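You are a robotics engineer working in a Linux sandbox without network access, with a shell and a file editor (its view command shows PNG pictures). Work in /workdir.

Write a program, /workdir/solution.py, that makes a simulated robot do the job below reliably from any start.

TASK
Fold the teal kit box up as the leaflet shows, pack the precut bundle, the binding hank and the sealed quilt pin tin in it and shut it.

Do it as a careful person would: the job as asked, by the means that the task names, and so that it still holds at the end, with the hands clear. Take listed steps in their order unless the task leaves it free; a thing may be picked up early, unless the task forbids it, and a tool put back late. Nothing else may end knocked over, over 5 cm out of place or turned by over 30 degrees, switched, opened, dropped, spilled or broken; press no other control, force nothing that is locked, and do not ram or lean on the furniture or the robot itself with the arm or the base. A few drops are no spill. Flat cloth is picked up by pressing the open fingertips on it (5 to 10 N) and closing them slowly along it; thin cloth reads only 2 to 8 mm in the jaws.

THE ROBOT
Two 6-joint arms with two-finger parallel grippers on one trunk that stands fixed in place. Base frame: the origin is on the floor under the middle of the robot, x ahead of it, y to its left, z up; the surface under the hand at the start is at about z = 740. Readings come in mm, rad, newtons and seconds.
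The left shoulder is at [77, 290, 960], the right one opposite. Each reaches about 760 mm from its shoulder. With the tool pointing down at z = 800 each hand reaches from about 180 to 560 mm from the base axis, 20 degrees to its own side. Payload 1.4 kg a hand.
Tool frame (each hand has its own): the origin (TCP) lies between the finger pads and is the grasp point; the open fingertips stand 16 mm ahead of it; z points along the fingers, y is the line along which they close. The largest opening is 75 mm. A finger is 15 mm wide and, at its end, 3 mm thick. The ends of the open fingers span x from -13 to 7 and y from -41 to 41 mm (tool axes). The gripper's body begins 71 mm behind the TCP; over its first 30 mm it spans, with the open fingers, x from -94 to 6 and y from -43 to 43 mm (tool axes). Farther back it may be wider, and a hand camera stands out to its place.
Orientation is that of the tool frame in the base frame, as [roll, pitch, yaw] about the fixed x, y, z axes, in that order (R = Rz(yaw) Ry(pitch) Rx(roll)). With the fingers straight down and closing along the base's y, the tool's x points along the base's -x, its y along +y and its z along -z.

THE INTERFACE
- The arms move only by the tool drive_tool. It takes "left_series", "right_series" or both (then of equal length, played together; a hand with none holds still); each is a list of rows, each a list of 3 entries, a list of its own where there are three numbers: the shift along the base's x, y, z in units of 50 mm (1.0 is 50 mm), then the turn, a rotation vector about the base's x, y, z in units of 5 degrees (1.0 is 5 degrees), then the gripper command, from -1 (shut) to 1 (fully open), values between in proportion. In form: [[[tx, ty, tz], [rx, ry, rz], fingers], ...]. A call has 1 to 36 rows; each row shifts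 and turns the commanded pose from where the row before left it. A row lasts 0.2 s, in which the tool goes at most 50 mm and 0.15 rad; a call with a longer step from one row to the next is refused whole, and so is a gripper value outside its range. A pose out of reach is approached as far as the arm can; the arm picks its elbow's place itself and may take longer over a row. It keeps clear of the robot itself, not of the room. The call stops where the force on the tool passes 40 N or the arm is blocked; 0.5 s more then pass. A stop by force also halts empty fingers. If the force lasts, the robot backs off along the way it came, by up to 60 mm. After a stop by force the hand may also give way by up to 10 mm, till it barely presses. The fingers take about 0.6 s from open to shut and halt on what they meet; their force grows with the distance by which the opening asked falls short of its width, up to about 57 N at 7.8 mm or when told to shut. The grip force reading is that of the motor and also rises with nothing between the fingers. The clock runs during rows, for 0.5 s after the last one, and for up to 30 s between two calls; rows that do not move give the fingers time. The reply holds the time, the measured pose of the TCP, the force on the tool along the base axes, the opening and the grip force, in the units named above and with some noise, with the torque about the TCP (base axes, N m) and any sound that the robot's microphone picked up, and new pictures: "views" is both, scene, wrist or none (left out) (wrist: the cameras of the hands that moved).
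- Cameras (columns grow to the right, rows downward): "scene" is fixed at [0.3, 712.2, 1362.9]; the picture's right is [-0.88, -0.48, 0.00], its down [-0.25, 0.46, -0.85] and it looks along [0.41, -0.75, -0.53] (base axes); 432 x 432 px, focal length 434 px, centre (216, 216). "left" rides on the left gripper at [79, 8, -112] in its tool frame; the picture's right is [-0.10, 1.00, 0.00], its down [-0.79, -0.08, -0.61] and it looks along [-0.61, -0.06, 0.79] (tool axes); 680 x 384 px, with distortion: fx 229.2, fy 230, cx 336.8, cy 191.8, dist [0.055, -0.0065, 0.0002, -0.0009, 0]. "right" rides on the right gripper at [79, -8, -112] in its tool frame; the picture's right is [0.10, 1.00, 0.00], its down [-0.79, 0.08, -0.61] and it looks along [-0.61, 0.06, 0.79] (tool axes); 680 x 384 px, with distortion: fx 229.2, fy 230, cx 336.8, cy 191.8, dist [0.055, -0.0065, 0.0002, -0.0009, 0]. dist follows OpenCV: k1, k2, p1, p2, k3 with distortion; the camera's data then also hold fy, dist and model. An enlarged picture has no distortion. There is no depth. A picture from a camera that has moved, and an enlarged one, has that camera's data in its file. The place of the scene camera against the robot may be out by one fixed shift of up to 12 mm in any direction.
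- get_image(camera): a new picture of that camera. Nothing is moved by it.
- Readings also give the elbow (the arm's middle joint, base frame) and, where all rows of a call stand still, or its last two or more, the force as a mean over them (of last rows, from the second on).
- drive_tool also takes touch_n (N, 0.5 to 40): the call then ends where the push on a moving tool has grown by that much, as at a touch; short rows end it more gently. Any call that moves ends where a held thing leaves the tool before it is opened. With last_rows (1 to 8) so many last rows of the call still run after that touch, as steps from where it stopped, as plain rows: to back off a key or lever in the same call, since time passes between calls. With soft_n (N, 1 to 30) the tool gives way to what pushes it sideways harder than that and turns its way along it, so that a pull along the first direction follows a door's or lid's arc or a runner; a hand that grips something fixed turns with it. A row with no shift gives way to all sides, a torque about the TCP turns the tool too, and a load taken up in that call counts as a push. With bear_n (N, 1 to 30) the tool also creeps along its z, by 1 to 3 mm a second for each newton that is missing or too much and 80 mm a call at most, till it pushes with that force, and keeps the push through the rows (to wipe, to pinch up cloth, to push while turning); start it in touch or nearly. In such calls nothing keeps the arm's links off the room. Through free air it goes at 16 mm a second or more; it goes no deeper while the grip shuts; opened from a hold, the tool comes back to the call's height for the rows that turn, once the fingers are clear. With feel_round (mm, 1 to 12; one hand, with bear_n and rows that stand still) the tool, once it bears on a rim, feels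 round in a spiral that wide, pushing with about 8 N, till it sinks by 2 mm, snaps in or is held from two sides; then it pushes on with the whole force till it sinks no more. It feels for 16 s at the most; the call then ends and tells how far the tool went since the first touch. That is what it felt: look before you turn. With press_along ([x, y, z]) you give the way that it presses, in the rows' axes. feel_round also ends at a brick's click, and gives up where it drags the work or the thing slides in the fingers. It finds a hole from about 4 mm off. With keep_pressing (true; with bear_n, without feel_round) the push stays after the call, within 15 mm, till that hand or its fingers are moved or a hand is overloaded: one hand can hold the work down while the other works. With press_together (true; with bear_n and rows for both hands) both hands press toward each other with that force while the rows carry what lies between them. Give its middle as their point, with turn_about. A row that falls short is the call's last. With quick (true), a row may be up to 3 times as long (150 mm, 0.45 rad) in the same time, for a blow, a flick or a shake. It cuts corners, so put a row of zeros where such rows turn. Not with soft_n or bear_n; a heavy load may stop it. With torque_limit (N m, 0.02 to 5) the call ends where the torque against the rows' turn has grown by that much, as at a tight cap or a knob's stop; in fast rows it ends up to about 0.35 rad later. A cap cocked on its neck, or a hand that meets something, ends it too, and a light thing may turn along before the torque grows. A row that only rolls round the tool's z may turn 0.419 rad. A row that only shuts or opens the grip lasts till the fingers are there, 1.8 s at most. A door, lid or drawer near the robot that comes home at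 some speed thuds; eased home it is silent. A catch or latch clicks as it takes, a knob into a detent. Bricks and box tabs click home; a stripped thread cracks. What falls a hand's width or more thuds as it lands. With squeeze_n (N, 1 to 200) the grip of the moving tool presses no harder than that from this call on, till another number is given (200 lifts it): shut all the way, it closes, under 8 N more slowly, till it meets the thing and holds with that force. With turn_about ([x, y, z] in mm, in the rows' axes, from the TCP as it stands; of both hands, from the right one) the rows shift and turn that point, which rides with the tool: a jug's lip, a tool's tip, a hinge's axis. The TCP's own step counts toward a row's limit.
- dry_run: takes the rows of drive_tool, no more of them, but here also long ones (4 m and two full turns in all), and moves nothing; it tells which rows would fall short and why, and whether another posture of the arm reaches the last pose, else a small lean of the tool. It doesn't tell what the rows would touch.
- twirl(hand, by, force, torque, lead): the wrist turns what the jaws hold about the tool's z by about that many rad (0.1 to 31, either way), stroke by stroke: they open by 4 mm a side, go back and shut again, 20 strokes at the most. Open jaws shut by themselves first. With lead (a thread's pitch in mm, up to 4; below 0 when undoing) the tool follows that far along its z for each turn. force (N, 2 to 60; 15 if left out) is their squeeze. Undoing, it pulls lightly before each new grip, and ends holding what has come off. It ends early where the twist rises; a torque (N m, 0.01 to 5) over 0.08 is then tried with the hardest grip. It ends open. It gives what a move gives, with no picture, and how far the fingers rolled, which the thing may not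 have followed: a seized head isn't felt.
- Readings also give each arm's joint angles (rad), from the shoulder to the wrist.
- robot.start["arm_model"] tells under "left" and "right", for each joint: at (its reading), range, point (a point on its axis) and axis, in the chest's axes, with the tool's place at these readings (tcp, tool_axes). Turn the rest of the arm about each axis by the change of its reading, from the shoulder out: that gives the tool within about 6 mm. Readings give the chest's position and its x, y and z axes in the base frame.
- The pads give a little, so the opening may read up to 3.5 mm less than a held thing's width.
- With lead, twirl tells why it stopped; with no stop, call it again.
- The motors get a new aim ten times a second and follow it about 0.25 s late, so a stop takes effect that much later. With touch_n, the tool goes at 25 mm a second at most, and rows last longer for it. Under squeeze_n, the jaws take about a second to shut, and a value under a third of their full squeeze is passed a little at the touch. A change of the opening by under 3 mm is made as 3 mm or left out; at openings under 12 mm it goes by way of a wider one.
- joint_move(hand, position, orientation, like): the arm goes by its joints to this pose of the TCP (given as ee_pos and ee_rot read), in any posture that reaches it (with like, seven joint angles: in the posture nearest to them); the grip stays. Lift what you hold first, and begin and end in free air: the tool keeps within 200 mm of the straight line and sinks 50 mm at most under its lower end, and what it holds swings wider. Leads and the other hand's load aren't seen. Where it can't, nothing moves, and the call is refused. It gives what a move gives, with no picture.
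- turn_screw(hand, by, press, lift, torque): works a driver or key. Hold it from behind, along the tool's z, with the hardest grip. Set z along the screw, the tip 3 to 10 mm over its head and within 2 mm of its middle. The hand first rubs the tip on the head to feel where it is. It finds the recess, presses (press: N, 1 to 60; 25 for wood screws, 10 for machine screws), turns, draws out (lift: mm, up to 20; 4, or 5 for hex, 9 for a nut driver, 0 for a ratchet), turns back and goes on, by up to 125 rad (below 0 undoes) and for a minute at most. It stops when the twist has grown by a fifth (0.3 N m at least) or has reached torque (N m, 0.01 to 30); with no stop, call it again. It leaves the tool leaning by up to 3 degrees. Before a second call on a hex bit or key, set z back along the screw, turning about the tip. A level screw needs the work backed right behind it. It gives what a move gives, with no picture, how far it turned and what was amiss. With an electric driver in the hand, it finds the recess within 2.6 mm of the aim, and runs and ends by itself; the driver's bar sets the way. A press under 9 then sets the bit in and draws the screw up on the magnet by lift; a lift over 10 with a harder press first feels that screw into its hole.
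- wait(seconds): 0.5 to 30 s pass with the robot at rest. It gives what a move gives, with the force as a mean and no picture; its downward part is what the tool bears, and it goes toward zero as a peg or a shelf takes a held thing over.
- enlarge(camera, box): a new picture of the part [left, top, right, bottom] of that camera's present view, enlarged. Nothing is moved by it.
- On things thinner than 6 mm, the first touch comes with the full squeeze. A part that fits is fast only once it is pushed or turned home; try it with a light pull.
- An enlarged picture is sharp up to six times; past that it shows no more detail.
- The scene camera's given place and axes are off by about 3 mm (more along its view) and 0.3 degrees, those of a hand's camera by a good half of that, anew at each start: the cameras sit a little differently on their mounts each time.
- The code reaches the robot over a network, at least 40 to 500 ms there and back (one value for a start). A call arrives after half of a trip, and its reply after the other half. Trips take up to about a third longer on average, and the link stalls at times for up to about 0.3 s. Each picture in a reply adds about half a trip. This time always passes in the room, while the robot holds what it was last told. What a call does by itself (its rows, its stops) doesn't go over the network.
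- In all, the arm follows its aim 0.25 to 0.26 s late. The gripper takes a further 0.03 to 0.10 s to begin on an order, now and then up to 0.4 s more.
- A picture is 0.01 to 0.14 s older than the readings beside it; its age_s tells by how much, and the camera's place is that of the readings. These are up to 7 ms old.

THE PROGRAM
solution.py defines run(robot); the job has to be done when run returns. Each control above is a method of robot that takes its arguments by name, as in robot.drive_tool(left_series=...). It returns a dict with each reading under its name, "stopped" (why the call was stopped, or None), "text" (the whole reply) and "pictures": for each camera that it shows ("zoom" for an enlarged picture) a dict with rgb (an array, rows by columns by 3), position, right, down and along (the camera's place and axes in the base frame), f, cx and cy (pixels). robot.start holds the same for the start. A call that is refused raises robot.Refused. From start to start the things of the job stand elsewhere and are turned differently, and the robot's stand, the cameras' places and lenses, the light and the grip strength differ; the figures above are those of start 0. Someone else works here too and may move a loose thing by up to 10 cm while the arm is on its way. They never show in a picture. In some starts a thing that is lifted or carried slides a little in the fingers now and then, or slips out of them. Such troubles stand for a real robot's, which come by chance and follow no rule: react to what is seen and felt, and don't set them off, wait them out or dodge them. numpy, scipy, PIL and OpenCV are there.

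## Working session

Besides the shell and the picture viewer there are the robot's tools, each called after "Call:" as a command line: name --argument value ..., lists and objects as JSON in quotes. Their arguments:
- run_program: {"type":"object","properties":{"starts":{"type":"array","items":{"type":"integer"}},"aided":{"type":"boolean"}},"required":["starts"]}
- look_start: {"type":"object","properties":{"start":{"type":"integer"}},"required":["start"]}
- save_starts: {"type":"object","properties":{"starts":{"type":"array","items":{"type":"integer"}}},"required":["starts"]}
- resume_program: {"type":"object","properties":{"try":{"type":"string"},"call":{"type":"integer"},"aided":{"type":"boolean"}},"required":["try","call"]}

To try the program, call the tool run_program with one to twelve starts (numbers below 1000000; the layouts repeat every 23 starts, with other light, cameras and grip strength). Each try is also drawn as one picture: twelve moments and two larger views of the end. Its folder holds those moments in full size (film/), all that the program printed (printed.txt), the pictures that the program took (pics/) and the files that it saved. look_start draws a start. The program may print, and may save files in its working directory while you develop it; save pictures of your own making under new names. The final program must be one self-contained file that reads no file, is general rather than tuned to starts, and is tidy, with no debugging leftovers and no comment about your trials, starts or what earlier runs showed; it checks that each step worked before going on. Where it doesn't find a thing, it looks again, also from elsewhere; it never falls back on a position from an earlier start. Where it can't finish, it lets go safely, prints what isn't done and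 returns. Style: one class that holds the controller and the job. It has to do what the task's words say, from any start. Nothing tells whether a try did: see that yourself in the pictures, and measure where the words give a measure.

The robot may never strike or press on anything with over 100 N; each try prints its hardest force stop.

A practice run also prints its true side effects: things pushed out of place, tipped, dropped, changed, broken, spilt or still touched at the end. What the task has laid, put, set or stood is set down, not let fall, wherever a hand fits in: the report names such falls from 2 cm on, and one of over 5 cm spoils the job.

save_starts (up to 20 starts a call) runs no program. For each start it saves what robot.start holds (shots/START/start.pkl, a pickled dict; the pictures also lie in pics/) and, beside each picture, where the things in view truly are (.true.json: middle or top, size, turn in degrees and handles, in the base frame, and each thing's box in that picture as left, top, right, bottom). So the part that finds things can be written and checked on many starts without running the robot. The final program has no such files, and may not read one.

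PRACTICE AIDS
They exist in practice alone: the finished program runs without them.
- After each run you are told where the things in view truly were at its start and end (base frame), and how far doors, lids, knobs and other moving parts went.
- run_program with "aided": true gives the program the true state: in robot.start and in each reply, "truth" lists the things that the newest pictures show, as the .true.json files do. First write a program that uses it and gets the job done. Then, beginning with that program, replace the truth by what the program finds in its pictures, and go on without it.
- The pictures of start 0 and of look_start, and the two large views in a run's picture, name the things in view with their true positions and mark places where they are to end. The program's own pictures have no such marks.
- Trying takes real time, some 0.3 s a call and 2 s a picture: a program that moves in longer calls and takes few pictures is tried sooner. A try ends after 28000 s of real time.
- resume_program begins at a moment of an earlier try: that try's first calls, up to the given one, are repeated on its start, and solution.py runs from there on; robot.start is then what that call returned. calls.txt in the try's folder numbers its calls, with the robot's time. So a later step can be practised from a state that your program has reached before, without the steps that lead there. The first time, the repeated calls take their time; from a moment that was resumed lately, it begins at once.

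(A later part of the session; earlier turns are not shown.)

```bash
cd /workdir && cat src/c_see.py
```

```text
    # ---------------------------------------------------------------- seeing the card

    def mount(self, hand):
        """The place and axes of a hand's camera from its fingertips, as the robot gives them."""
        picture = (self.robot.start.get('pictures') or {}).get(hand) or self.call('get_image', camera=hand)['pictures'][hand]
        tool = Rotation.from_euler('xyz', self.reading[hand + '_ee_rot']).as_matrix()
        axes = np.column_stack([picture[key] for key in ('right', 'down', 'along')])
        return (np.array(picture['position']) - self.reading[hand + '_ee_pos']) @ tool - TIP, tool.T @ axes

    def camera_pose(self, hand, q, bias=None):
        bias = self.bias[hand] if bias is None else bias
        tip, tool = self.forward(hand, q, bias)
        return tip + tool @ (self.mounts[hand][0] + bias[10:13]), tool @ spin(bias[13:]) @ self.mounts[hand][1]

    def see(self, *cameras):
        views = []
        for camera in cameras:
            for _ in range(4):
                before = [self.joints(hand) for hand in SIDE if hand == camera]
                picture = self.call('get_image', camera=camera)['pictures'][camera]
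                if not before or np.abs(self.joints(camera) - before[0]).max() < 0.0025:
                    break
                self.call('wait', seconds=0.5)
            views.append(self.view(camera, picture))
        return views

    def view(self, camera, picture):
        """A picture without distortion, with how teal each pixel is and which ones the arms hide."""
        rgb, focal, centre = picture['rgb'], picture['f'], vec(picture['cx'], picture['cy']) - 0.5
        hidden = np.zeros(rgb.shape[:2], np.uint8)
        if picture.get('dist') is not None:
            ideal = np.array([[focal, 0, centre[0]], [0, focal, centre[1]], [0, 0, 1]])
            lens = ideal + np.diag([0, picture['fy'] - focal, 0])
            rgb, inside = (cv2.undistort(image, lens, np.array(picture['dist'], float), None, ideal) for image in (rgb, hidden + 9))
            hidden = cv2.dilate((inside < 9).astype(np.uint8), np.ones((5, 5)))
        if camera in SIDE:
            place, axes = self.camera_pose(camera, self.joints(camera))
        else:
            place, axes = np.array(picture['position']), np.column_stack([picture[key] for key in ('right', 'down', 'along')])
        red, green, blue = np.moveaxis(cv2.GaussianBlur(rgb.astype(np.float32), (0, 0), 0.6), -1, 0)
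        teal = (np.minimum(green, 1.15 * blue) - red) / (green + 14)
        view = View(camera, rgb, teal, hidden, place, axes, focal, centre)
        hidden[self.arms_in(view, {hand: self.joints(hand) for hand in SIDE}) & (teal < 0.2)] = 1
        return view

    def arms_in(self, view, postures):
        arms = np.zeros(view.hidden.shape, np.uint8)
        for hand, q in postures.items():
            centres, radii = self.spheres(hand, q[None], self.gap[hand])
            for pixel, depth, radius in zip(*project(view, centres[0]), radii + (6 if hand == view.camera else 14)):
                if depth > 1.3 * radius and np.abs(pixel).max() < 3000:
                    cv2.circle(arms, tuple(pixel.astype(int).tolist()), int(view.focal * radius / depth), 1, -1)
        return arms > 0

    def placed_panels(self, box, folds):
        """Rotations and shifts, stacked, that take the flat panels to their places in the base frame."""
        origin, frame = self.box_frame(box)
        axes, shifts = map(np.array, zip(*self.panel_frames(folds).values()))
        return frame @ axes, origin + shifts @ frame.T

    @staticmethod
    def faces_seen(view, axes, shifts):
        """For each panel the height in the flat blank of the face that is turned to the camera."""
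        return 3.0 * (np.einsum('ij,ij->i', view.place - shifts, axes[..., 2]) > 1.5)

    def silhouette(self, view, axes, shifts, scale=1):
        mask = np.zeros([size // scale for size in view.hidden.shape], np.uint8)
        for panel, turned, shift, face in zip(PANELS.values(), axes, shifts, self.faces_seen(view, axes, shifts)):
            corners = panel.outline @ turned[:, :2].T + shift + face * turned[:, 2]
            depth = (corners - view.place) @ view.axes[:, 2] - 15
            if depth.min() < 0:
                cut = [[a] * bool(da > 0) + [a + (b - a) * da / (da - db)] * bool(da * db < 0)
                       for a, b, da, db in zip(corners, np.roll(corners, -1, 0), depth, np.roll(depth, -1) + 1e-9)]
                corners = np.array(sum(cut, []))
            if len(corners):
                pixels = (project(view, corners)[0] + 0.5) / scale - 0.5
                cv2.fillPoly(mask, [np.round(pixels * 8).astype(np.int32)], 1, shift=3)
        return mask

    def edges_seen(self, view, axes, shifts, mask):
        """The points of the rim that a view should show, given the box's silhouette in it.

        Against the room they show as the teal's edge (width 0), against other card as the stripe of the cut.
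        """
        panel, numbers = RIM[:, 0].astype(int), np.arange(len(PANELS))[:, None]
        eyes = np.einsum('ij,ijk->ik', view.place - shifts, axes)
        flat = np.column_stack([RIM[:, 1:3], self.faces_seen(view, axes, shifts)[panel]])
        steps = flat, flat + RIM[:, [4, 3, 3]] * (-1, 1, 0), flat + RIM[:, [3, 4, 4]] * (1, 1, 0), flat * (1, 1, -1) + 3 * UP
        points = np.einsum('nij,knj->kni', axes[panel], np.array(steps)) + shifts[panel]
        (pixel, ahead, beyond, behind), depth = project(view, points)
        normal = (ahead - pixel)[:, ::-1] * (1, -1)
        normal *= (np.sign(((beyond - pixel) * normal).sum(1)) / (np.linalg.norm(normal, axis=1) + 1e-9))[:, None]
        width = np.maximum(((behind - pixel) * normal).sum(1), 0)
        across = pixel[:, None] + normal[:, None] * (vec(-4, -2, 2, 4) + np.outer(width, (0, 0, 1, 1)))[..., None]
        scale = len(view.hidden) / len(mask)
        card = sample(mask, (across + 0.5) / scale - 0.5) > 0
        stripe = card.all(1) & (width > 0.9) & (RIM[:, 5] > 0)
        border = (card == (1, 1, 0, 0)).all(1) & (view.rgb is None or sample(view.rgb, across[:, 1]).max(-1) > 14)
        shown = np.flatnonzero((stripe | border) & (depth[0] > 30) & ~sample(view.hidden, across, 1).any(1))
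        rays = (np.where(stripe[:, None], points[3] + 2 * (points[2] - points[0]), points[0])[shown] - view.place) @ axes
        share = (1.5 - eyes[:, 2:]) / (rays[..., 2] + 1e-9)
        met = (panel_at(eyes[:, None, :2] + share[..., None] * rays[..., :2]) == numbers) & (numbers != panel[shown])
        shown = shown[~(met & (share > 0) & (share < 1 - 1 / depth[0, shown])).any(0)]
        flat[stripe, 2] = 1.5
        width *= stripe
        return Edges(*(part[shown] for part in (panel, flat, pixel + normal * width[:, None] / 2, normal, width)))

    @staticmethod
    def match_edges(view, edges, span):
        """The edges that the picture shows within span pixels, moved to where it shows them."""
        offsets = np.arange(-span, span + 0.1, 0.25)
        line = edges.pixel[:, None] + edges.normal[:, None] * offsets[:, None]
        side = (edges.normal * np.where(edges.width, 1.8 + edges.width / 2, 1)[:, None])[:, None]
        along = (edges.normal[:, ::-1] * (1, -1) * edges.width[:, None])[:, None]
        inner, outer = sample(view.teal, line - side, np.nan), sample(view.teal, line + side, np.nan)
        middle = sum(sample(view.teal, line + k * along + j * side, np.nan) for k in (-0.7, 0, 0.7) for j in (-0.25, 0.25)) / 6
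        drop = np.where(edges.width[:, None], np.minimum(inner, outer) - middle, inner - outer)
        drop = np.nan_to_num(drop) * (sample(view.hidden, line, 1) == 0)
        best = np.arange(len(drop)), np.argmax(drop * np.exp(-0.5 * (offsets / span) ** 2), 1)
        return Edges(*(part[drop[best] > 0.12] for part in edges._replace(pixel=line[best])))

    def fit(self, views, doubts, box_doubt, camera_doubt=1.5, spans=(8, 5, 3, 3), start=None):
        """Fits the box's pose, the creases named in doubts and the cameras' poses to the edges in the pictures.

        Doubts are in mm and degrees. It sets out from start, a pose and creases, or from what is known.
        A view without a picture is taken to show what it should.
        """
        pose, angles = start or (self.box, self.fold)
        camera_doubts = np.repeat([camera_doubt, camera_doubt / 300], 3)
        scale = np.concatenate([box_doubt, list(doubts.values())] + [camera_doubts] * len(views))
        first = 3 + len(doubts)

        def unpack(x):
            x = x * scale
            return (pose + x[:3], {name: angles[name] + change for name, change in zip(doubts, x[3:])},
                    [nudged(view, change) for view, change in zip(views, x[first:].reshape(-1, 6))])

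        def misfits(x):
            box, folds, cameras = unpack(x)
            axes, shifts = self.placed_panels(box, folds)
            return np.concatenate([
                ((project(view, np.einsum('nij,nj->ni', axes[panel], flat) + shifts[panel])[0] - pixel) * normal).sum(1)
                for view, (panel, flat, pixel, normal, _) in zip(cameras, matches)])

        x = np.zeros(len(scale))
        for span in spans:
            box, folds, cameras = unpack(x)
            placed = self.placed_panels(box, folds)
            expected = [self.edges_seen(view, *placed, self.silhouette(view, *placed)) for view in cameras]
            matches = [edges if view.teal is None else self.match_edges(view, edges, span) for view, edges in zip(cameras, expected)]
            here = misfits(x)
            slopes = np.column_stack([(misfits(x + 1e-3 * step) - here) / 1e-3 for step in np.eye(len(x))])
            change = np.zeros(len(x))
            for width in span * vec(1, 0.5, 0.25, 0.17, 0.17):
                weighted = slopes.T / (1 + ((here + slopes @ change) / width) ** 2) / (0.5 * span) ** 2
                change = -np.linalg.solve(weighted @ slopes + np.eye(len(x)), weighted @ here + x)
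            x = x + change
        spread = np.sqrt(np.diag(np.linalg.inv(weighted @ slopes + np.eye(len(x))))) * scale
        found = np.concatenate([edges.panel for edges in matches])[np.abs(misfits(x)) < 1.5]
        counts = (np.bincount(panels, minlength=len(PANELS)) for panels in (found, np.concatenate([edges.panel for edges in expected])))
        return Fit(*unpack(x), spread[:first], *counts)

    @staticmethod
    def evidence(view):
        """For each pixel: 1 where it shows the card, -1 where it does not and 0 where it is dark, hidden or may be print."""
        teal = cv2.morphologyEx(view.teal, cv2.MORPH_CLOSE, np.ones((5, 5)))
        lit = np.clip((view.rgb.max(-1) - 10.0) / 25, 0, 1).astype(np.float32)
        lit[binary_fill_holes(teal > 0.25)] = 0
        return np.clip((teal - 0.22) / 0.08, -lit, 1) * (view.hidden == 0)

    def search(self, views, doubts, box_doubt):
        """Tries out poses and creases, one at a time, for those that cover the teal and the stripes of the cuts best."""
        shrunk = [cv2.resize(self.evidence(view), None, fx=0.25, fy=0.25, interpolation=cv2.INTER_AREA) for view in views]
        stripes = []
        for view in views:
            thin = cv2.morphologyEx(cv2.GaussianBlur(view.teal, (0, 0), 0.8), cv2.MORPH_BLACKHAT, np.ones((11, 11)))
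            stripes.append(np.maximum(1 - cv2.distanceTransform((thin < 0.25).astype(np.uint8), cv2.DIST_L2, 3) / 6, 0) - 0.4)
        start, scale = np.r_[self.box, [self.fold[name] for name in doubts]], np.r_[box_doubt, list(doubts.values())]

        def cover(x):
            placed, total = self.placed_panels(x[:3], dict(zip(doubts, x[3:]))), -2 * (((x - start) / scale) ** 2).sum()
            for view, teal, stripe in zip(views, shrunk, stripes):
                mask = self.silhouette(view, *placed, 4)
                total += (mask * teal).sum()
                if doubts:
                    edges = self.edges_seen(view, *placed, mask)
                    total += sample(stripe, edges.pixel) @ np.minimum(edges.width, 3)
            return total

        steps = list(np.diag(scale))
        for k, name in enumerate(doubts, 3):
            if PANELS[name].parent in doubts and PANELS[name].axis == PANELS[PANELS[name].parent].axis:
                parent = 3 + list(doubts).index(PANELS[name].parent)
                steps.append(min(scale[k], scale[parent]) * (np.eye(len(scale))[parent] - np.eye(len(scale))[k]))
        x = start
        for share in (3, 2, 0.8, 0.3):
            for step in sorted(steps, key=lambda step: -step.max() * (share < 3 or not step[:3].any())):
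                count = 1 + 2 * int(np.clip(share * step.max() / 5, 2, 20))
                x = max((x + t * step for t in np.linspace(-share, share, count)), key=cover)
        return x[:3], self.fold | dict(zip(doubts, x[3:]))

    def find_blank(self, views):
        """Slides and turns the flat blank's shape over the teal as it lies on the table."""
        cell, half = 5, 60
        grid = np.stack(np.meshgrid(np.arange(-30, 1000, cell), np.arange(-650, 650, cell), TABLE + 3.0), -1)[:, :, 0]
        teal = 0
        for view in views:
            pixel, depth = project(view, grid)
            teal = teal + sample(self.evidence(view), pixel) * (depth > 30)
        found = []
        for yaw in range(-180, 180, 4):
            shape = np.zeros((2 * half + 1,) * 2, np.float32)
            for panel in PANELS.values():
                cv2.fillPoly(shape, [np.round(panel.outline @ turn(2, np.radians(yaw))[:2, :2].T / cell + half).astype(np.int32)], 1)
            _, score, _, (column, row) = cv2.minMaxLoc(cv2.matchTemplate(teal.astype(np.float32), shape, cv2.TM_CCORR))
            found.append((score / shape.sum(), *grid[row + half, column + half, :2], yaw))
        if max(found)[0] < 0.3:
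            raise Setback('the blank is not to be seen')
        self.box = np.array(max(found)[1:])

    def find_table_edge(self, views):
        """The table's front edge runs along y; it is where the pictures change most from one x to the next."""
        xs, change = np.arange(190.0, 390), 0
        grid = np.stack(np.meshgrid(xs, np.arange(-380.0, 500, 8), TABLE), -1)[:, :, 0]
        for view in views:
            pixel, depth = project(view, grid)
            plain = (sample(view.hidden, pixel, 1) == 0) & (depth > 30) & (sample(view.teal, pixel) < 0.15)
            shade = np.log(sample(view.rgb, pixel) + 12.0)
            steps = np.minimum(np.linalg.norm(shade[:, 6:] - shade[:, :-6], axis=-1), 1.5)
            change = change + (steps * (plain[:, 6:] & plain[:, :-6])).sum(0)
        self.table_edge = xs[3 + np.argmax(change)]

    def survey_poses(self, hand, count):
        """Postures of an arm, as unlike as may be, in which its camera sees the blank from near by."""
        middle, options = self.aim(vec(0, 50, 0), DOWN).tip, []
        for _ in range(4000):
            tip = self.random.uniform((280, -100, 815), (590, 240, 890)) * (1, SIDE[hand], 1)
            axes = turn(2, self.random.uniform(-1.3, 1.3)) @ self.natural(hand, tip, *self.random.uniform((0, -100), (58, 100)))
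            sight = unit(middle - tip - axes @ self.mounts[hand][0])
            if sight @ axes @ self.mounts[hand][1] @ unit((0, -0.2, 1)) > 0.88 and sight[2] < -0.55:
                q = self.inverse(hand, tip, axes)
                if self.joint_room(q) > 0.12 and self.clearances(hand, q[None], 0).min() > 35:
                    options.append(q)
        poses = sorted(options, key=lambda q: self.camera_pose(hand, q)[1][2, 2])[:1]
        while 0 < len(poses) < count:
            poses.append(max(options, key=lambda q: min(np.linalg.norm((q - p) * (3, 3, 3, 1.5, 1.5, 1)) for p in poses)))
        return poses[:1] + sorted(poses[1:], key=lambda q: q[5])

    def calibrate(self):
        """Learns how each arm's true pose differs from its readings, from pictures of the flat blank."""
        guess, sightings = self.box.copy(), {hand: [] for hand in SIDE}
        scale = np.r_[7, 7, 1, BIAS_DOUBT, BIAS_DOUBT]

        def misfits(x):
            origin, frame = self.box_frame(guess + x[:3] * scale[:3])
            rows = [np.zeros((0, 6))]
            for hand, bias in zip(SIDE, (x * scale)[3:].reshape(2, -1)):
                if sightings[hand]:
                    q, places, axes = map(np.array, zip(*sightings[hand]))
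                    place, turned = self.camera_pose(hand, q, bias)
                    swing = twist(frame @ axes, turned)
                    rows.append(np.hstack([origin + places @ frame.T - place + np.cross(swing, 150 * turned[..., 2]), 200 * swing]))
            return np.concatenate(rows)

        x = np.zeros(len(scale))
        for hand in SIDE:
            for q in self.survey_poses(hand, 11):
                self.travel(hand, Aim(*self.forward(hand, q), 0.0, np.zeros(3)))
                views = self.see(hand)
                self.box = self.search(views, {}, (15, 15, 4))[0]
                fit = self.fit(views, {}, (0.01,) * 3, 25, (20, 14, 10, 7, 4, 3, 3))
                if fit.found.sum() > max(90, 0.75 * fit.expected.sum()):
                    view, = fit.views
                    sightings[hand].append((self.joints(hand), self.in_box(view.place), self.box_frame()[1].T @ view.axes))
                    x = least_squares(lambda x: np.r_[misfits(x).ravel(), x], x, loss='soft_l1', f_scale=1.5, max_nfev=8).x
                    self.bias = dict(zip(SIDE, (x * scale)[3:].reshape(2, -1)))
                self.box = guess + x[:3] * scale[:3]
            self.park(hand)
        errors = np.linalg.norm(misfits(x), axis=1)
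        self.log('calibrated', [len(s) for s in sightings.values()], np.sort(errors), self.box, self.bias)
        if min(map(len, sightings.values())) < 6 or np.percentile(errors, 80) > 5:
            raise Setback('the pictures of the blank do not agree')

    def viewpoints(self, hand, point, count):
        """Postures of an arm, picked at random, in which its camera has a point in view ahead of the fingers."""
        options = []
        for _ in range(150 * count):
            heading, dip, roll, far = self.random.uniform((-180, 42, -110, 200), (180, 88, 110, 350))
            sight = leaning(heading, 90 - dip, roll)
            axes = sight @ turn(1, np.radians(18))
            q = self.inverse(hand, point - far * sight[:, 2] - axes @ self.mounts[hand][0], axes)
            if self.joint_room(q) > 0.12 and self.clearances(hand, q[None], self.gap[hand]).min() > 50:
                options.append(q)
            if len(options) == count:
                break
        return options

    def take_stand(self, hand, doubts, box_doubt, earlier):
        """Moves a hand to where its picture will tell most about the box, beyond what earlier views tell."""
        middles = [axes[:, :2] @ panel.outline.mean(0) + shift
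                   for (name, panel), axes, shift in zip(PANELS.items(), *self.placed_panels(self.box, {}))
                   if name == 'base' or name in doubts]

        def imagined(q):
            view = View(hand, None, None, np.zeros((340, 620), np.uint8), *self.camera_pose(hand, q), 229, vec(310, 170))
            return view._replace(hidden=self.arms_in(view, self.target | {hand: q}).astype(np.uint8))

        def cost(q):
            fit = self.fit(earlier + [imagined(q)], doubts, box_doubt, spans=(4,))
            repeats = sum(np.exp(-np.linalg.norm(view.place - fit.views[-1].place) / 80) for view in earlier)
            return np.log(fit.spread ** 2 + 1).sum() + np.linalg.norm((q - self.target[hand]) * LEVER) / 800 + 3 * repeats

        for q in sorted(self.viewpoints(hand, np.mean(middles, 0), 30), key=cost)[:3]:
            with suppress(Setback):
                return self.travel(hand, Aim(*self.forward(hand, q), self.gap[hand], np.zeros(3)))

    @staticmethod
    def unsure(fit, doubts):
        """The creases in much doubt that a fit has not settled."""
        shares = dict(zip(PANELS, (fit.found + 1) / (fit.expected + 1)))
        return [name for name, spread in zip(doubts, fit.spread[3:]) if doubts[name] >= 10 and (spread > 4 or shares[name] < 0.6)]

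    def match(self, views, doubts, box_doubt):
        """The best fit to some views; where it is poor, the search is widened."""
        lifted = [name for name, (axes, _) in self.panel_frames({'base': 0}).items() if axes[2, 2] < 0.997]
        doubts, fits = doubts | {name: 4 for name in lifted if name not in doubts}, []
        for widen in (1, 3):
            start = self.search(views, {name: min(widen * doubt, 45) for name, doubt in doubts.items() if widen * doubt > 4},
                                widen * np.array(box_doubt))
            fits.append(self.fit(views, doubts, box_doubt, start=start))
            if fits[-1].found.sum() > 0.87 * fits[-1].expected.sum() and not self.unsure(fits[-1], doubts):
                break
        return max(fits, key=lambda fit: fit.found.sum() - 0.6 * fit.expected.sum())

    def look(self, *hands, box=(6, 6, 3), doubts=None, stay=False):
        """Brings the pose of the box and its creases up to date, with the cameras of free hands.

        Doubts say how far off they may be. The hands go from one viewpoint to another until the pictures agree;
        with stay, the first pictures are taken from where they are.
        """
        views, doubts = [], doubts or {}
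        for attempt in range(4):
            for hand in hands:
                if attempt or not stay:
                    self.take_stand(hand, doubts, box, views)
                views += self.see(hand)
            fit = self.match(views, doubts, box)
            agrees = fit.found.sum() > max(60, (0.8 - 0.05 * attempt) * fit.expected.sum()) and fit.spread[:3].max() < 2.5
            self.log('  seen', fit.found.sum(), fit.expected.sum(), fit.spread[:3 + len(doubts)], self.unsure(fit, doubts))
            if agrees and (attempt > 1 or not self.unsure(fit, doubts)):
                self.box = vec(*fit.box[:2], wrap(fit.box[2]))
                self.fold.update(fit.folds)
                return views
        raise Setback('the box is not to be made out in the pictures')
```

```bash
cd /workdir && cat src/d_fold.py
```

```text
    # ---------------------------------------------------------------- handling the card

    def sliding(self, goal):
        """Takes the box to be at one pose after another on the way to a goal."""
        start, change = self.box, pose_change(self.box, goal)
        for share in np.linspace(0, 1, 3 + int(abs(change[2]) / 12)):
            self.box = start + share * change
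            yield share

    def hold(self, hand, point, axes, gap=0.0, force=14.0, brace=(0, 0)):
        """Pins the blank to the table with the fingertips, pushing partly along the fingers to spare the wrist."""
        push = force * (0.25 * axes[:, 2] * (1, 1, 0) - UP) + vec(*brace, 0)
        self.travel(hand, self.aim(vec(*point, 22), axes, gap))
        self.move(40, **{hand: [self.aim(vec(*point, 5), axes, gap), self.aim(vec(*point, 3), axes, gap, -4 * UP),
                                self.aim(vec(*point, 3), axes, gap, push)]})

    def drag(self, shift, swing):
        """One stroke of both hands on the flat blank; it follows by some two thirds of the fingers' way.

        Steep fingers that are pushed forward dig in, so they lean well back and press lightly.
        """
        middle = np.maximum(self.box[:2], (350, -np.inf))

        def at(hand, t, height=3.0, force=0.0, turned=1):
            arm = turn(2, np.radians((t - 0.5) * swing * turned)) @ vec(0, 100 * SIDE[hand], 0)
            tip = vec(*(middle + (t - 0.2) * shift), TABLE + height) + arm
            axes = turn(2, -SIDE[hand] * np.interp(tip[0], (290, 420), (0.8, 0))) @ self.steep(hand, tip, 38)
            return Aim(tip, axes, 0.0, -force * UP)

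        for hand in SIDE:
            if np.linalg.norm(at(hand, 0, 50, turned=0).tip - self.aimed(hand).tip) > 70:
                self.travel(hand, at(hand, 0, 50, turned=0))
        ways = {hand: [at(hand, t, force=5) for t in np.linspace(0, 1, 4 + int(abs(swing) / 10))] for hand in SIDE}
        with suppress(Setback):
            self.move(120, free=True, **{hand: at(hand, 0, 22) for hand in SIDE})
            self.move(50, **{hand: [at(hand, 0, 5), way[0]] for hand, way in ways.items()})
            self.move(70, **{hand: [b._replace(force=b.force + 2.5 * unit(b.tip - a.tip)) for a, b in zip(way, way[1:])]
                             for hand, way in ways.items()})
        slack = {hand: self.aimed(hand, self.tip(hand) - self.aimed(hand).tip, force=np.zeros(3)) for hand in SIDE}
        self.move(120, **{hand: [aim, aim._replace(tip=aim.tip + 25 * UP), at(hand, 0.9, 50, turned=0)] for hand, aim in slack.items()})

    def slide_blank(self, goal, within=(10, 10, 4)):
        for _ in range(20):
            shift, swing = goal[:2] - self.box[:2], wrap(goal[2] - self.box[2])
            if (np.abs([*shift, swing]) < within).all():
                return
            swing = np.clip(swing, -32, 32) * (0.3 if abs(shift[1]) > 60 else 1)
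            jut = -(RIM[:, 1:3] @ turn(2, np.radians(self.box[2] + np.linspace(0, swing, 4)))[:, 0, :2].T).min()
            shift[0] = max(shift[0], max(135, self.table_edge - 120) + jut - self.box[0])
            way = np.linalg.norm(shift)
            shift *= 50 / max(way, 50)
            self.drag(shift * (1.25 + 4 / max(way, 8)), swing * (1.5 + 6 / max(abs(swing), 3)))
            self.box = self.box + (*shift, swing)
            self.look('left', 'right', box=(12, 12, 6), stay=True)
        raise Setback('the blank does not slide into place')

    def crease_force(self, name, angle, lever):
        """The force that holds a crease at an angle: card springs back by two fifths of its bend."""
        length = np.ptp(PANELS[name].outline @ PANELS[name].axis)
        return max(0.3, CREASE_STIFFNESS * length * min(angle - self.fold[name], 6.6 + 0.4 * angle) / lever)

    def arc(self, name, table, angles, inward=0.0, side='left'):
        """Aims that push a panel round its crease with shut fingers.

        The table's rows give, by angle: the place along the crease, the radius and the tool's heading, lean and roll
        (as for the left half of the box).
        """
        panel, table, way = PANELS[name], np.array(table, float), []
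        parent, shift = self.panel_frames()[panel.parent]
        hinge, axis = vec(*panel.hinge, 1.5), vec(*panel.axis, 0)
        for angle in angles:
            _, along, radius, *tool = (np.interp(angle, table[:, 0], column) for column in table.T)
            outward, normal = np.array([np.cross(UP, axis), UP]) @ spin(axis * np.radians(angle)).T
            force = self.crease_force(name, angle, radius) * (normal - inward * outward)
            place, axes = sided(side, along * np.abs(axis), leaning(*tool))
            way.append(self.aim(shift + parent @ (hinge + place + radius * outward), axes, 0.0, parent @ force))
        return way

    def get_under(self, hand, first, offset):
        """Slides the shut fingers along the table from an offset in the box frame to the first aim of a stroke."""
        offset, first = self.box_frame()[1] @ offset, first._replace(force=np.zeros(3))
        self.travel(hand, first._replace(tip=first.tip + 1.5 * offset + 25 * UP))
        self.move(50, free=True, **{hand: first._replace(tip=first.tip + offset + 2 * UP)})
        self.settle(hand)
        self.move(40, **{hand: first._replace(force=-unit(offset))})

    def go_back(self, hand, way):
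        self.move(100, **{hand: [aim._replace(force=np.zeros(3)) for aim in way[::-1]]})

    # ---------------------------------------------------------------- the folds

    def fork(self, point, lean, tilt, gap=75.0, force=(0, 0, 0)):
        """The aim at which the left hand, open and on its side, has its lower fingertip at a point by the lid."""
        axes = leaning(2, lean, 90 - tilt)
        return self.aim(point - axes[:, 1] * gap / 2, axes, gap, force)

    def rock_blank(self):
        """Rocks the flat blank over the table's edge and takes the lid by its far corner as it rises."""
        self.slide_blank(ROCKING_POSE + (self.table_edge, 0, 0), (8, 22, 5))
        spot, tool = vec(-70, -108, 3), leaning(242, np.interp(self.table_edge, (220, 310), (42, 0)), -100)
        overhang = self.table_edge - self.aim(spot, tool).tip[0]
        self.approach('left', self.fork(vec(-94, 250, 22), 68, 0))
        self.approach('right', self.aim(spot + 10 * UP, tool), 0)
        self.push_along('right', [self.aim(spot - 0.15 * overhang * UP, tool, 0.0, -1.5 * UP)], 4, 20, 1)
        self.note('rocked %.0f' % overhang, 'right')
        self.move(40, left=self.fork(vec(-60, 246, 30), 78, 6))
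        self.withdraw('right', (0, 0, 30))
        self.note('under', 'left')

    def carry_blank(self, goal):
        """Carries the blank to a pose by the pinched corner of its lid, and leaves that on the lower finger."""
        for _ in range(5):
            self.move(40, left=self.fork(vec(-60, 243, 46), 78, 1))
            if not 1 < self.grip('left', 0.0, 55) < 5:
                raise Setback('the lid is not between the fingers')
            way = [self.fork(vec(-60, 243, 46), 78, 0)._replace(gap=0.0) for _ in self.sliding(goal)]
            self.move(60, left=way)
            self.settle('left')
            self.note('carried', 'left')
            self.move(30, left=self.fork(vec(-58, 244, 42), 76, 8, 40.0))
            self.gripping.discard('left')
            self.fold['base'] = 6.5
            self.look('right', box=(15, 15, 6), doubts={'base': 2, 'front': 3, 'back': 3})
            self.fold = dict.fromkeys(PANELS, 0.0)
            if (np.abs(pose_change(self.box, goal)) < (12, 15, 5)).all():
                return
        raise Setback('the blank does not follow the hand')

    def lift_lid(self, crease, radius, angle):
        """Lifts the lid's corner on the lower finger, about the front or the back crease, and lowers it again."""
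        way = []
        for tilt in np.linspace(np.degrees(42 / radius), angle, 7):
            outward, normal = turn(0, np.radians(tilt)).T[1:]
            point = vec(-58, PANELS[crease].hinge[1], 0) + (radius - tilt / 12) * outward
            way.append(self.fork(point, 76 - 0.3 * (tilt - 8), tilt, 40.0, 0.7 * normal))
        self.push_along('left', way, most=2, within=6)
        self.note('lifted', 'left')
        self.go_back('left', way[{'front': 0, 'back': 1}[crease]:])

    def start_walls(self):
        """Bends the front and the back crease a little, so that a fingertip gets under both walls."""
        self.rock_blank()
        self.carry_blank(WALL_POSE)
        self.hold('right', (-20, -78), leaning(95, 28), 70, 15)
        self.lift_lid('front', 306, 54)
        self.withdraw('right', (0, 0, 25))
        self.fold['front'] = 17
        self.hold('right', (-20, 2), leaning(95, 28), 70, 15)
        self.lift_lid('back', 188, 74)
        self.withdraw('left', (-60, 10, 0))
        self.withdraw('right', (0, 0, 20))
        self.fold.update(back=28, lid=0)
        self.look('left', 'right', doubts={'front': 8, 'back': 10, 'lid': 8, 'tuck': 6})

    def finish_back_wall(self, angle=172):
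        self.hold('right', (-80, -27), leaning(92, 54, 89), force=9.5)
        self.look('left', box=(4, 4, 2), stay=True)
        table = ((10, -84, 64, -20, 60, 90), (50, -76, 58, -25, 60, 90), (90, -70, 52, -25, 52, 90),
                 (120, -62, 52, -35, 36, 88), (150, -55, 52, -45, 20, 85))
        way = self.arc('back', table, np.linspace(self.fold['back'] - 14, angle - 5, 15), 0.1)
        self.get_under('left', way[0], (-50, 25, 0))
        self.push_along('left', way[1:-2])
        self.push_along('left', [aim._replace(force=1.5 * aim.force) for aim in way[-2:]], most=10)
        self.note('over', 'left')
        self.go_back('left', way[4:])
        self.withdraw('left', (-50, 30, 20))
        self.fold.update({'back': 92, 'lid': -4, 'left back ear': -35, 'right back ear': -35})
        self.look('left', doubts={'back': 12, 'lid': 8, 'left wing': 8, 'left back ear': 12, 'right back ear': 12})
        self.withdraw('right', (0, 0, 20))

    def fold_front_wall(self, angle=155):
        self.park('right')
        self.hold('left', (-28, 14), leaning(13, 28, -15), force=22, brace=(0, -2.5))
        self.look('right', doubts={'front': 8}, box=(3, 3, 2))
        table = (0, 28, 48, 85, 59, -72), (150, 28, 50, 103, 59, -90)
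        way = self.arc('front', table, np.linspace(3, angle - 5, 13), 0.1)
        self.get_under('right', way[0], (-3, -24, 0))
        self.note('under', 'right')
        self.push_along('right', way[1:])
        self.note('over', 'right')
        self.go_back('right', way[4:])
        self.withdraw('right', (0, -30, 20))
        self.fold.update({'front': 84, 'left front ear': -9, 'right front ear': -9})
        self.look('right', doubts={'front': 30})
        self.withdraw('left', (0, 0, 20))

    def front_grip(self, hand, angle=None, force=0.0):
        """The aim of a hand that pinches the front wall on its own side."""
        angle = self.fold['front'] if angle is None else angle
        point = self.on_panel('front', vec(-45, -91, 1.5), {'front': angle})[0]
        return self.aim(*sided(hand, point, turn(0, np.radians(90 - angle)) @ leaning(0, 44)), 0.0,
                        force * vec(0.15 * SIDE[hand], 0, -1))

    def let_go_box(self):
        hand, self.holder = self.holder, None
        if hand:
            self.move(40, **{hand: self.aimed(hand, force=np.zeros(3))})
            self.grip(hand, 26.0)
            self.back_out(hand, 50)

    def hold_box(self, hand, goal):
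        """Has a hand slide the box to a pose by its front wall and hold it down there."""
        other, known = OTHER[hand], self.holder == hand
        if not known:
            self.let_go_box()
            self.park(other)
            self.look(hand, box=(5, 5, 3), doubts={'front': 6})
            self.approach(hand, self.front_grip(hand)._replace(gap=34.0), 70)
            if not 1 < self.grip(hand, 0.0) < 4.5:
                raise Setback('the front wall is not between the fingers')
            self.holder = hand
        if (np.abs(pose_change(self.box, goal)) > (12, 18, 6)).any():
            way, known = [self.front_grip(hand) for _ in self.sliding(goal)], False
            self.move(70, **{hand: [aim._replace(tip=aim.tip + 2 * UP) for aim in way] + way[-1:]})
        self.move(40, **{hand: self.front_grip(hand, 87, 15)})
        if not known:
            self.look(other, box=(8, 8, 4), doubts={name: 8 for name in ('back', 'lid', f'{other} wing')})

    def tip_box(self, hand, degrees):
        """The aim at which a hand that pinches the front wall has tipped the box toward its own side."""
        pivot = self.aim(vec(-(98 if self.fold[f'{hand} inner'] > 45 else 219) * SIDE[hand], 0, 0), DOWN).tip
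        swing, level = spin(self.box_frame()[1][:, 1] * -np.radians(degrees) * SIDE[hand]), self.front_grip(hand)
        return level._replace(tip=pivot + swing @ (level.tip - pivot), axes=swing @ level.axes, force=0.4 * UP)

    def fold_ear(self, side, wall, angle=170):
        self.hold_box(OTHER[side], SIDE_POSE)
        name = f'{side} {wall} ear'
        table = {'back': ((-72, 88, 62, 20, 49, 55), (-25, 88, 43, 18, 48, 75), (150, 88, 43, 38, 54, 103)),
                 'front': ((-35, -88, 43, 25, 48, 8), (150, -88, 43, 1, 50, 8))}[wall]
        way = self.arc(name, table, np.linspace(self.fold[name] - {'back': 32, 'front': 24}[wall], angle - 6, 13), 0.1, side)
        self.approach(side, way[0])
        self.push_along(side, way[1:], most=4)
        self.note('over', side)
        self.go_back(side, way[6:])
        self.back_out(side)
        self.fold[name] = 88
        self.look(side, box=(3, 3, 2), doubts={'back': 8, name: 12})

    def right_back_wall(self, side):
        table = (40, -84, 42, 6, 59, 90), (90, -84, 42, 0, 59, 90)
        way = self.arc('back', table, np.linspace(self.fold['back'] - 28, 86, 4), 0.1, side)
        self.approach(side, way[0], 45)
        self.push_along(side, [aim._replace(force=1.5 * unit(aim.force)) for aim in way[1:]], most=1.5)
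        self.note('upright', side)
        self.go_back(side, way[1:])
        self.back_out(side, 45)
        self.fold['back'] = 88
        self.note('free', side)

    def rolling(self, side, rows):
        """Aims for rolling a side wall; a row has the leading fingertip's place, the tool's tilt and pitch, the gap and the force."""
        way = []
        for x, y, z, tilt, pitch, gap, fx, fz in rows:
            tilted = turn(1, -np.radians(tilt))
            point, axes = sided(side, vec(x, y, z) - tilted[:, 0] * gap / 2, tilted @ leaning(90, pitch))
            way.append(self.aim(point, axes, gap, (fx * SIDE[side], 0, fz)))
        return way

    def fold_side(self, side):
        self.hold_box(OTHER[side], SIDE_POSE)
        if self.fold['back'] < 88 and not self.is_rolled(OTHER[side]):
            self.right_back_wall(side)
        self.raise_side(side)
        self.roll_side(side)
        self.look(side, box=(5, 5, 3), doubts={f'{side} outer': 8, f'{side} top': 9, f'{side} inner': 9, 'lid': 6})

    def is_rolled(self, side):
        return self.fold[f'{side} outer'] > 80 and self.fold[f'{side} top'] + self.fold[f'{side} inner'] > 160

    def raise_side(self, side):
        holder, way = OTHER[side], self.rolling(side, (
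            (-202, 3, 6, 50, 30, 0, 0.1, 0.3), (-203, 3, 25, 50, 30, 0, 0.2, 1), (-194, 3, 50, 50, 30, 0, 0.5, 1),
            (-174, 3, 74, 50, 30, 20, 0.9, 0.8), (-149, 3, 92, 50, 32, 50, 1.2, 0.6), (-124, 3, 101, 50, 34, 72, 1.5, 0.3),
            (-102, 3, 103, 50, 36, 72, 1.8, 0)))
        self.move(40, **{holder: self.tip_box(holder, 7)})
        self.get_under(side, way[0], (-30 * SIDE[side], 0, 0))
        self.move(40, **{holder: [self.front_grip(holder), self.front_grip(holder, 86, 15)]})
        self.note('down', side)
        self.push_along(side, way[1:], most=2, within=4)
        self.move(40, **{holder: self.front_grip(holder, 90, 15)})
        self.note('up', side)

    def roll_side(self, side):
        self.push_along(side, self.rolling(side, (
            (-89, 3, 104, 50, 40, 72, 2.5, -0.5), (-77, 3, 101, 50, 40, 72, 2.5, -1.2), (-66, 3, 94, 50, 40, 72, 2.5, -2.5),
            (-55, 6, 79, 42, 41, 63, 1.5, -3), (-50, 10, 62, 30, 43, 59, 1, -3.5))), most=3, within=4)
        for aim in self.rolling(side, (
                (-53, 14, 44, 18, 45, 51, 1, -3.5), (-61, 17, 29, 5, 47, 42, 1, -2.5), (-72, 18, 20, -5, 48, 31, 0.5, -0.5))):
            with suppress(Setback):
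                self.move(40, **{side: aim})
        self.note('low', side)
        for squeeze in (30, 35, 40, 40):
            with suppress(Setback):
                self.move(15, squeeze_n=squeeze, **{side: self.rolling(side, [(-93, 18, 24, 2, 48, 0, 0, 2.5)] * 2)})
            width = self.grip(side, 0.0, squeeze)
            self.note('pinch', side)
            self.log('width', width, self.grip(side, 0.0, 5), self.reading[side + '_grip_force'])
            if width < 11:
                break
        self.press_side(side)

    def press_side(self, side):
        """Presses on the rolled wall with the palm until its tabs are home, first pinching it lightly and then not."""
        for gap, forces in ((0.0, (6, 12, 18, 24)), (30.0, (8, 16))):
            if gap:
                self.move(40, **{side: self.aimed(side, self.tip(side) - self.aimed(side).tip, force=np.zeros(3))})
                self.grip(side, gap)
            heard = self.clicks
            for force in forces:
                aim, = self.rolling(side, [(-94.5, 18, 21 - 0.7 * force, 0, 48, 0, 0, 0)])
                with suppress(Setback):
                    self.move(20, **{side: aim._replace(gap=gap, force=force * self.box_frame()[1] @ (0, 0.3, -1))})
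                self.note('press %s' % self.reading[side + '_contact_force'], side)
                if self.clicks > heard + 1:
                    break
        self.move(40, **{side: self.aimed(side, self.tip(side) - self.aimed(side).tip, force=np.zeros(3))})
        self.back_out(side, 65)
        self.fold.update({f'{side} {panel}': 90 for panel in ('outer', 'top', 'inner', 'front ear', 'back ear')}, front=89, back=89)
```

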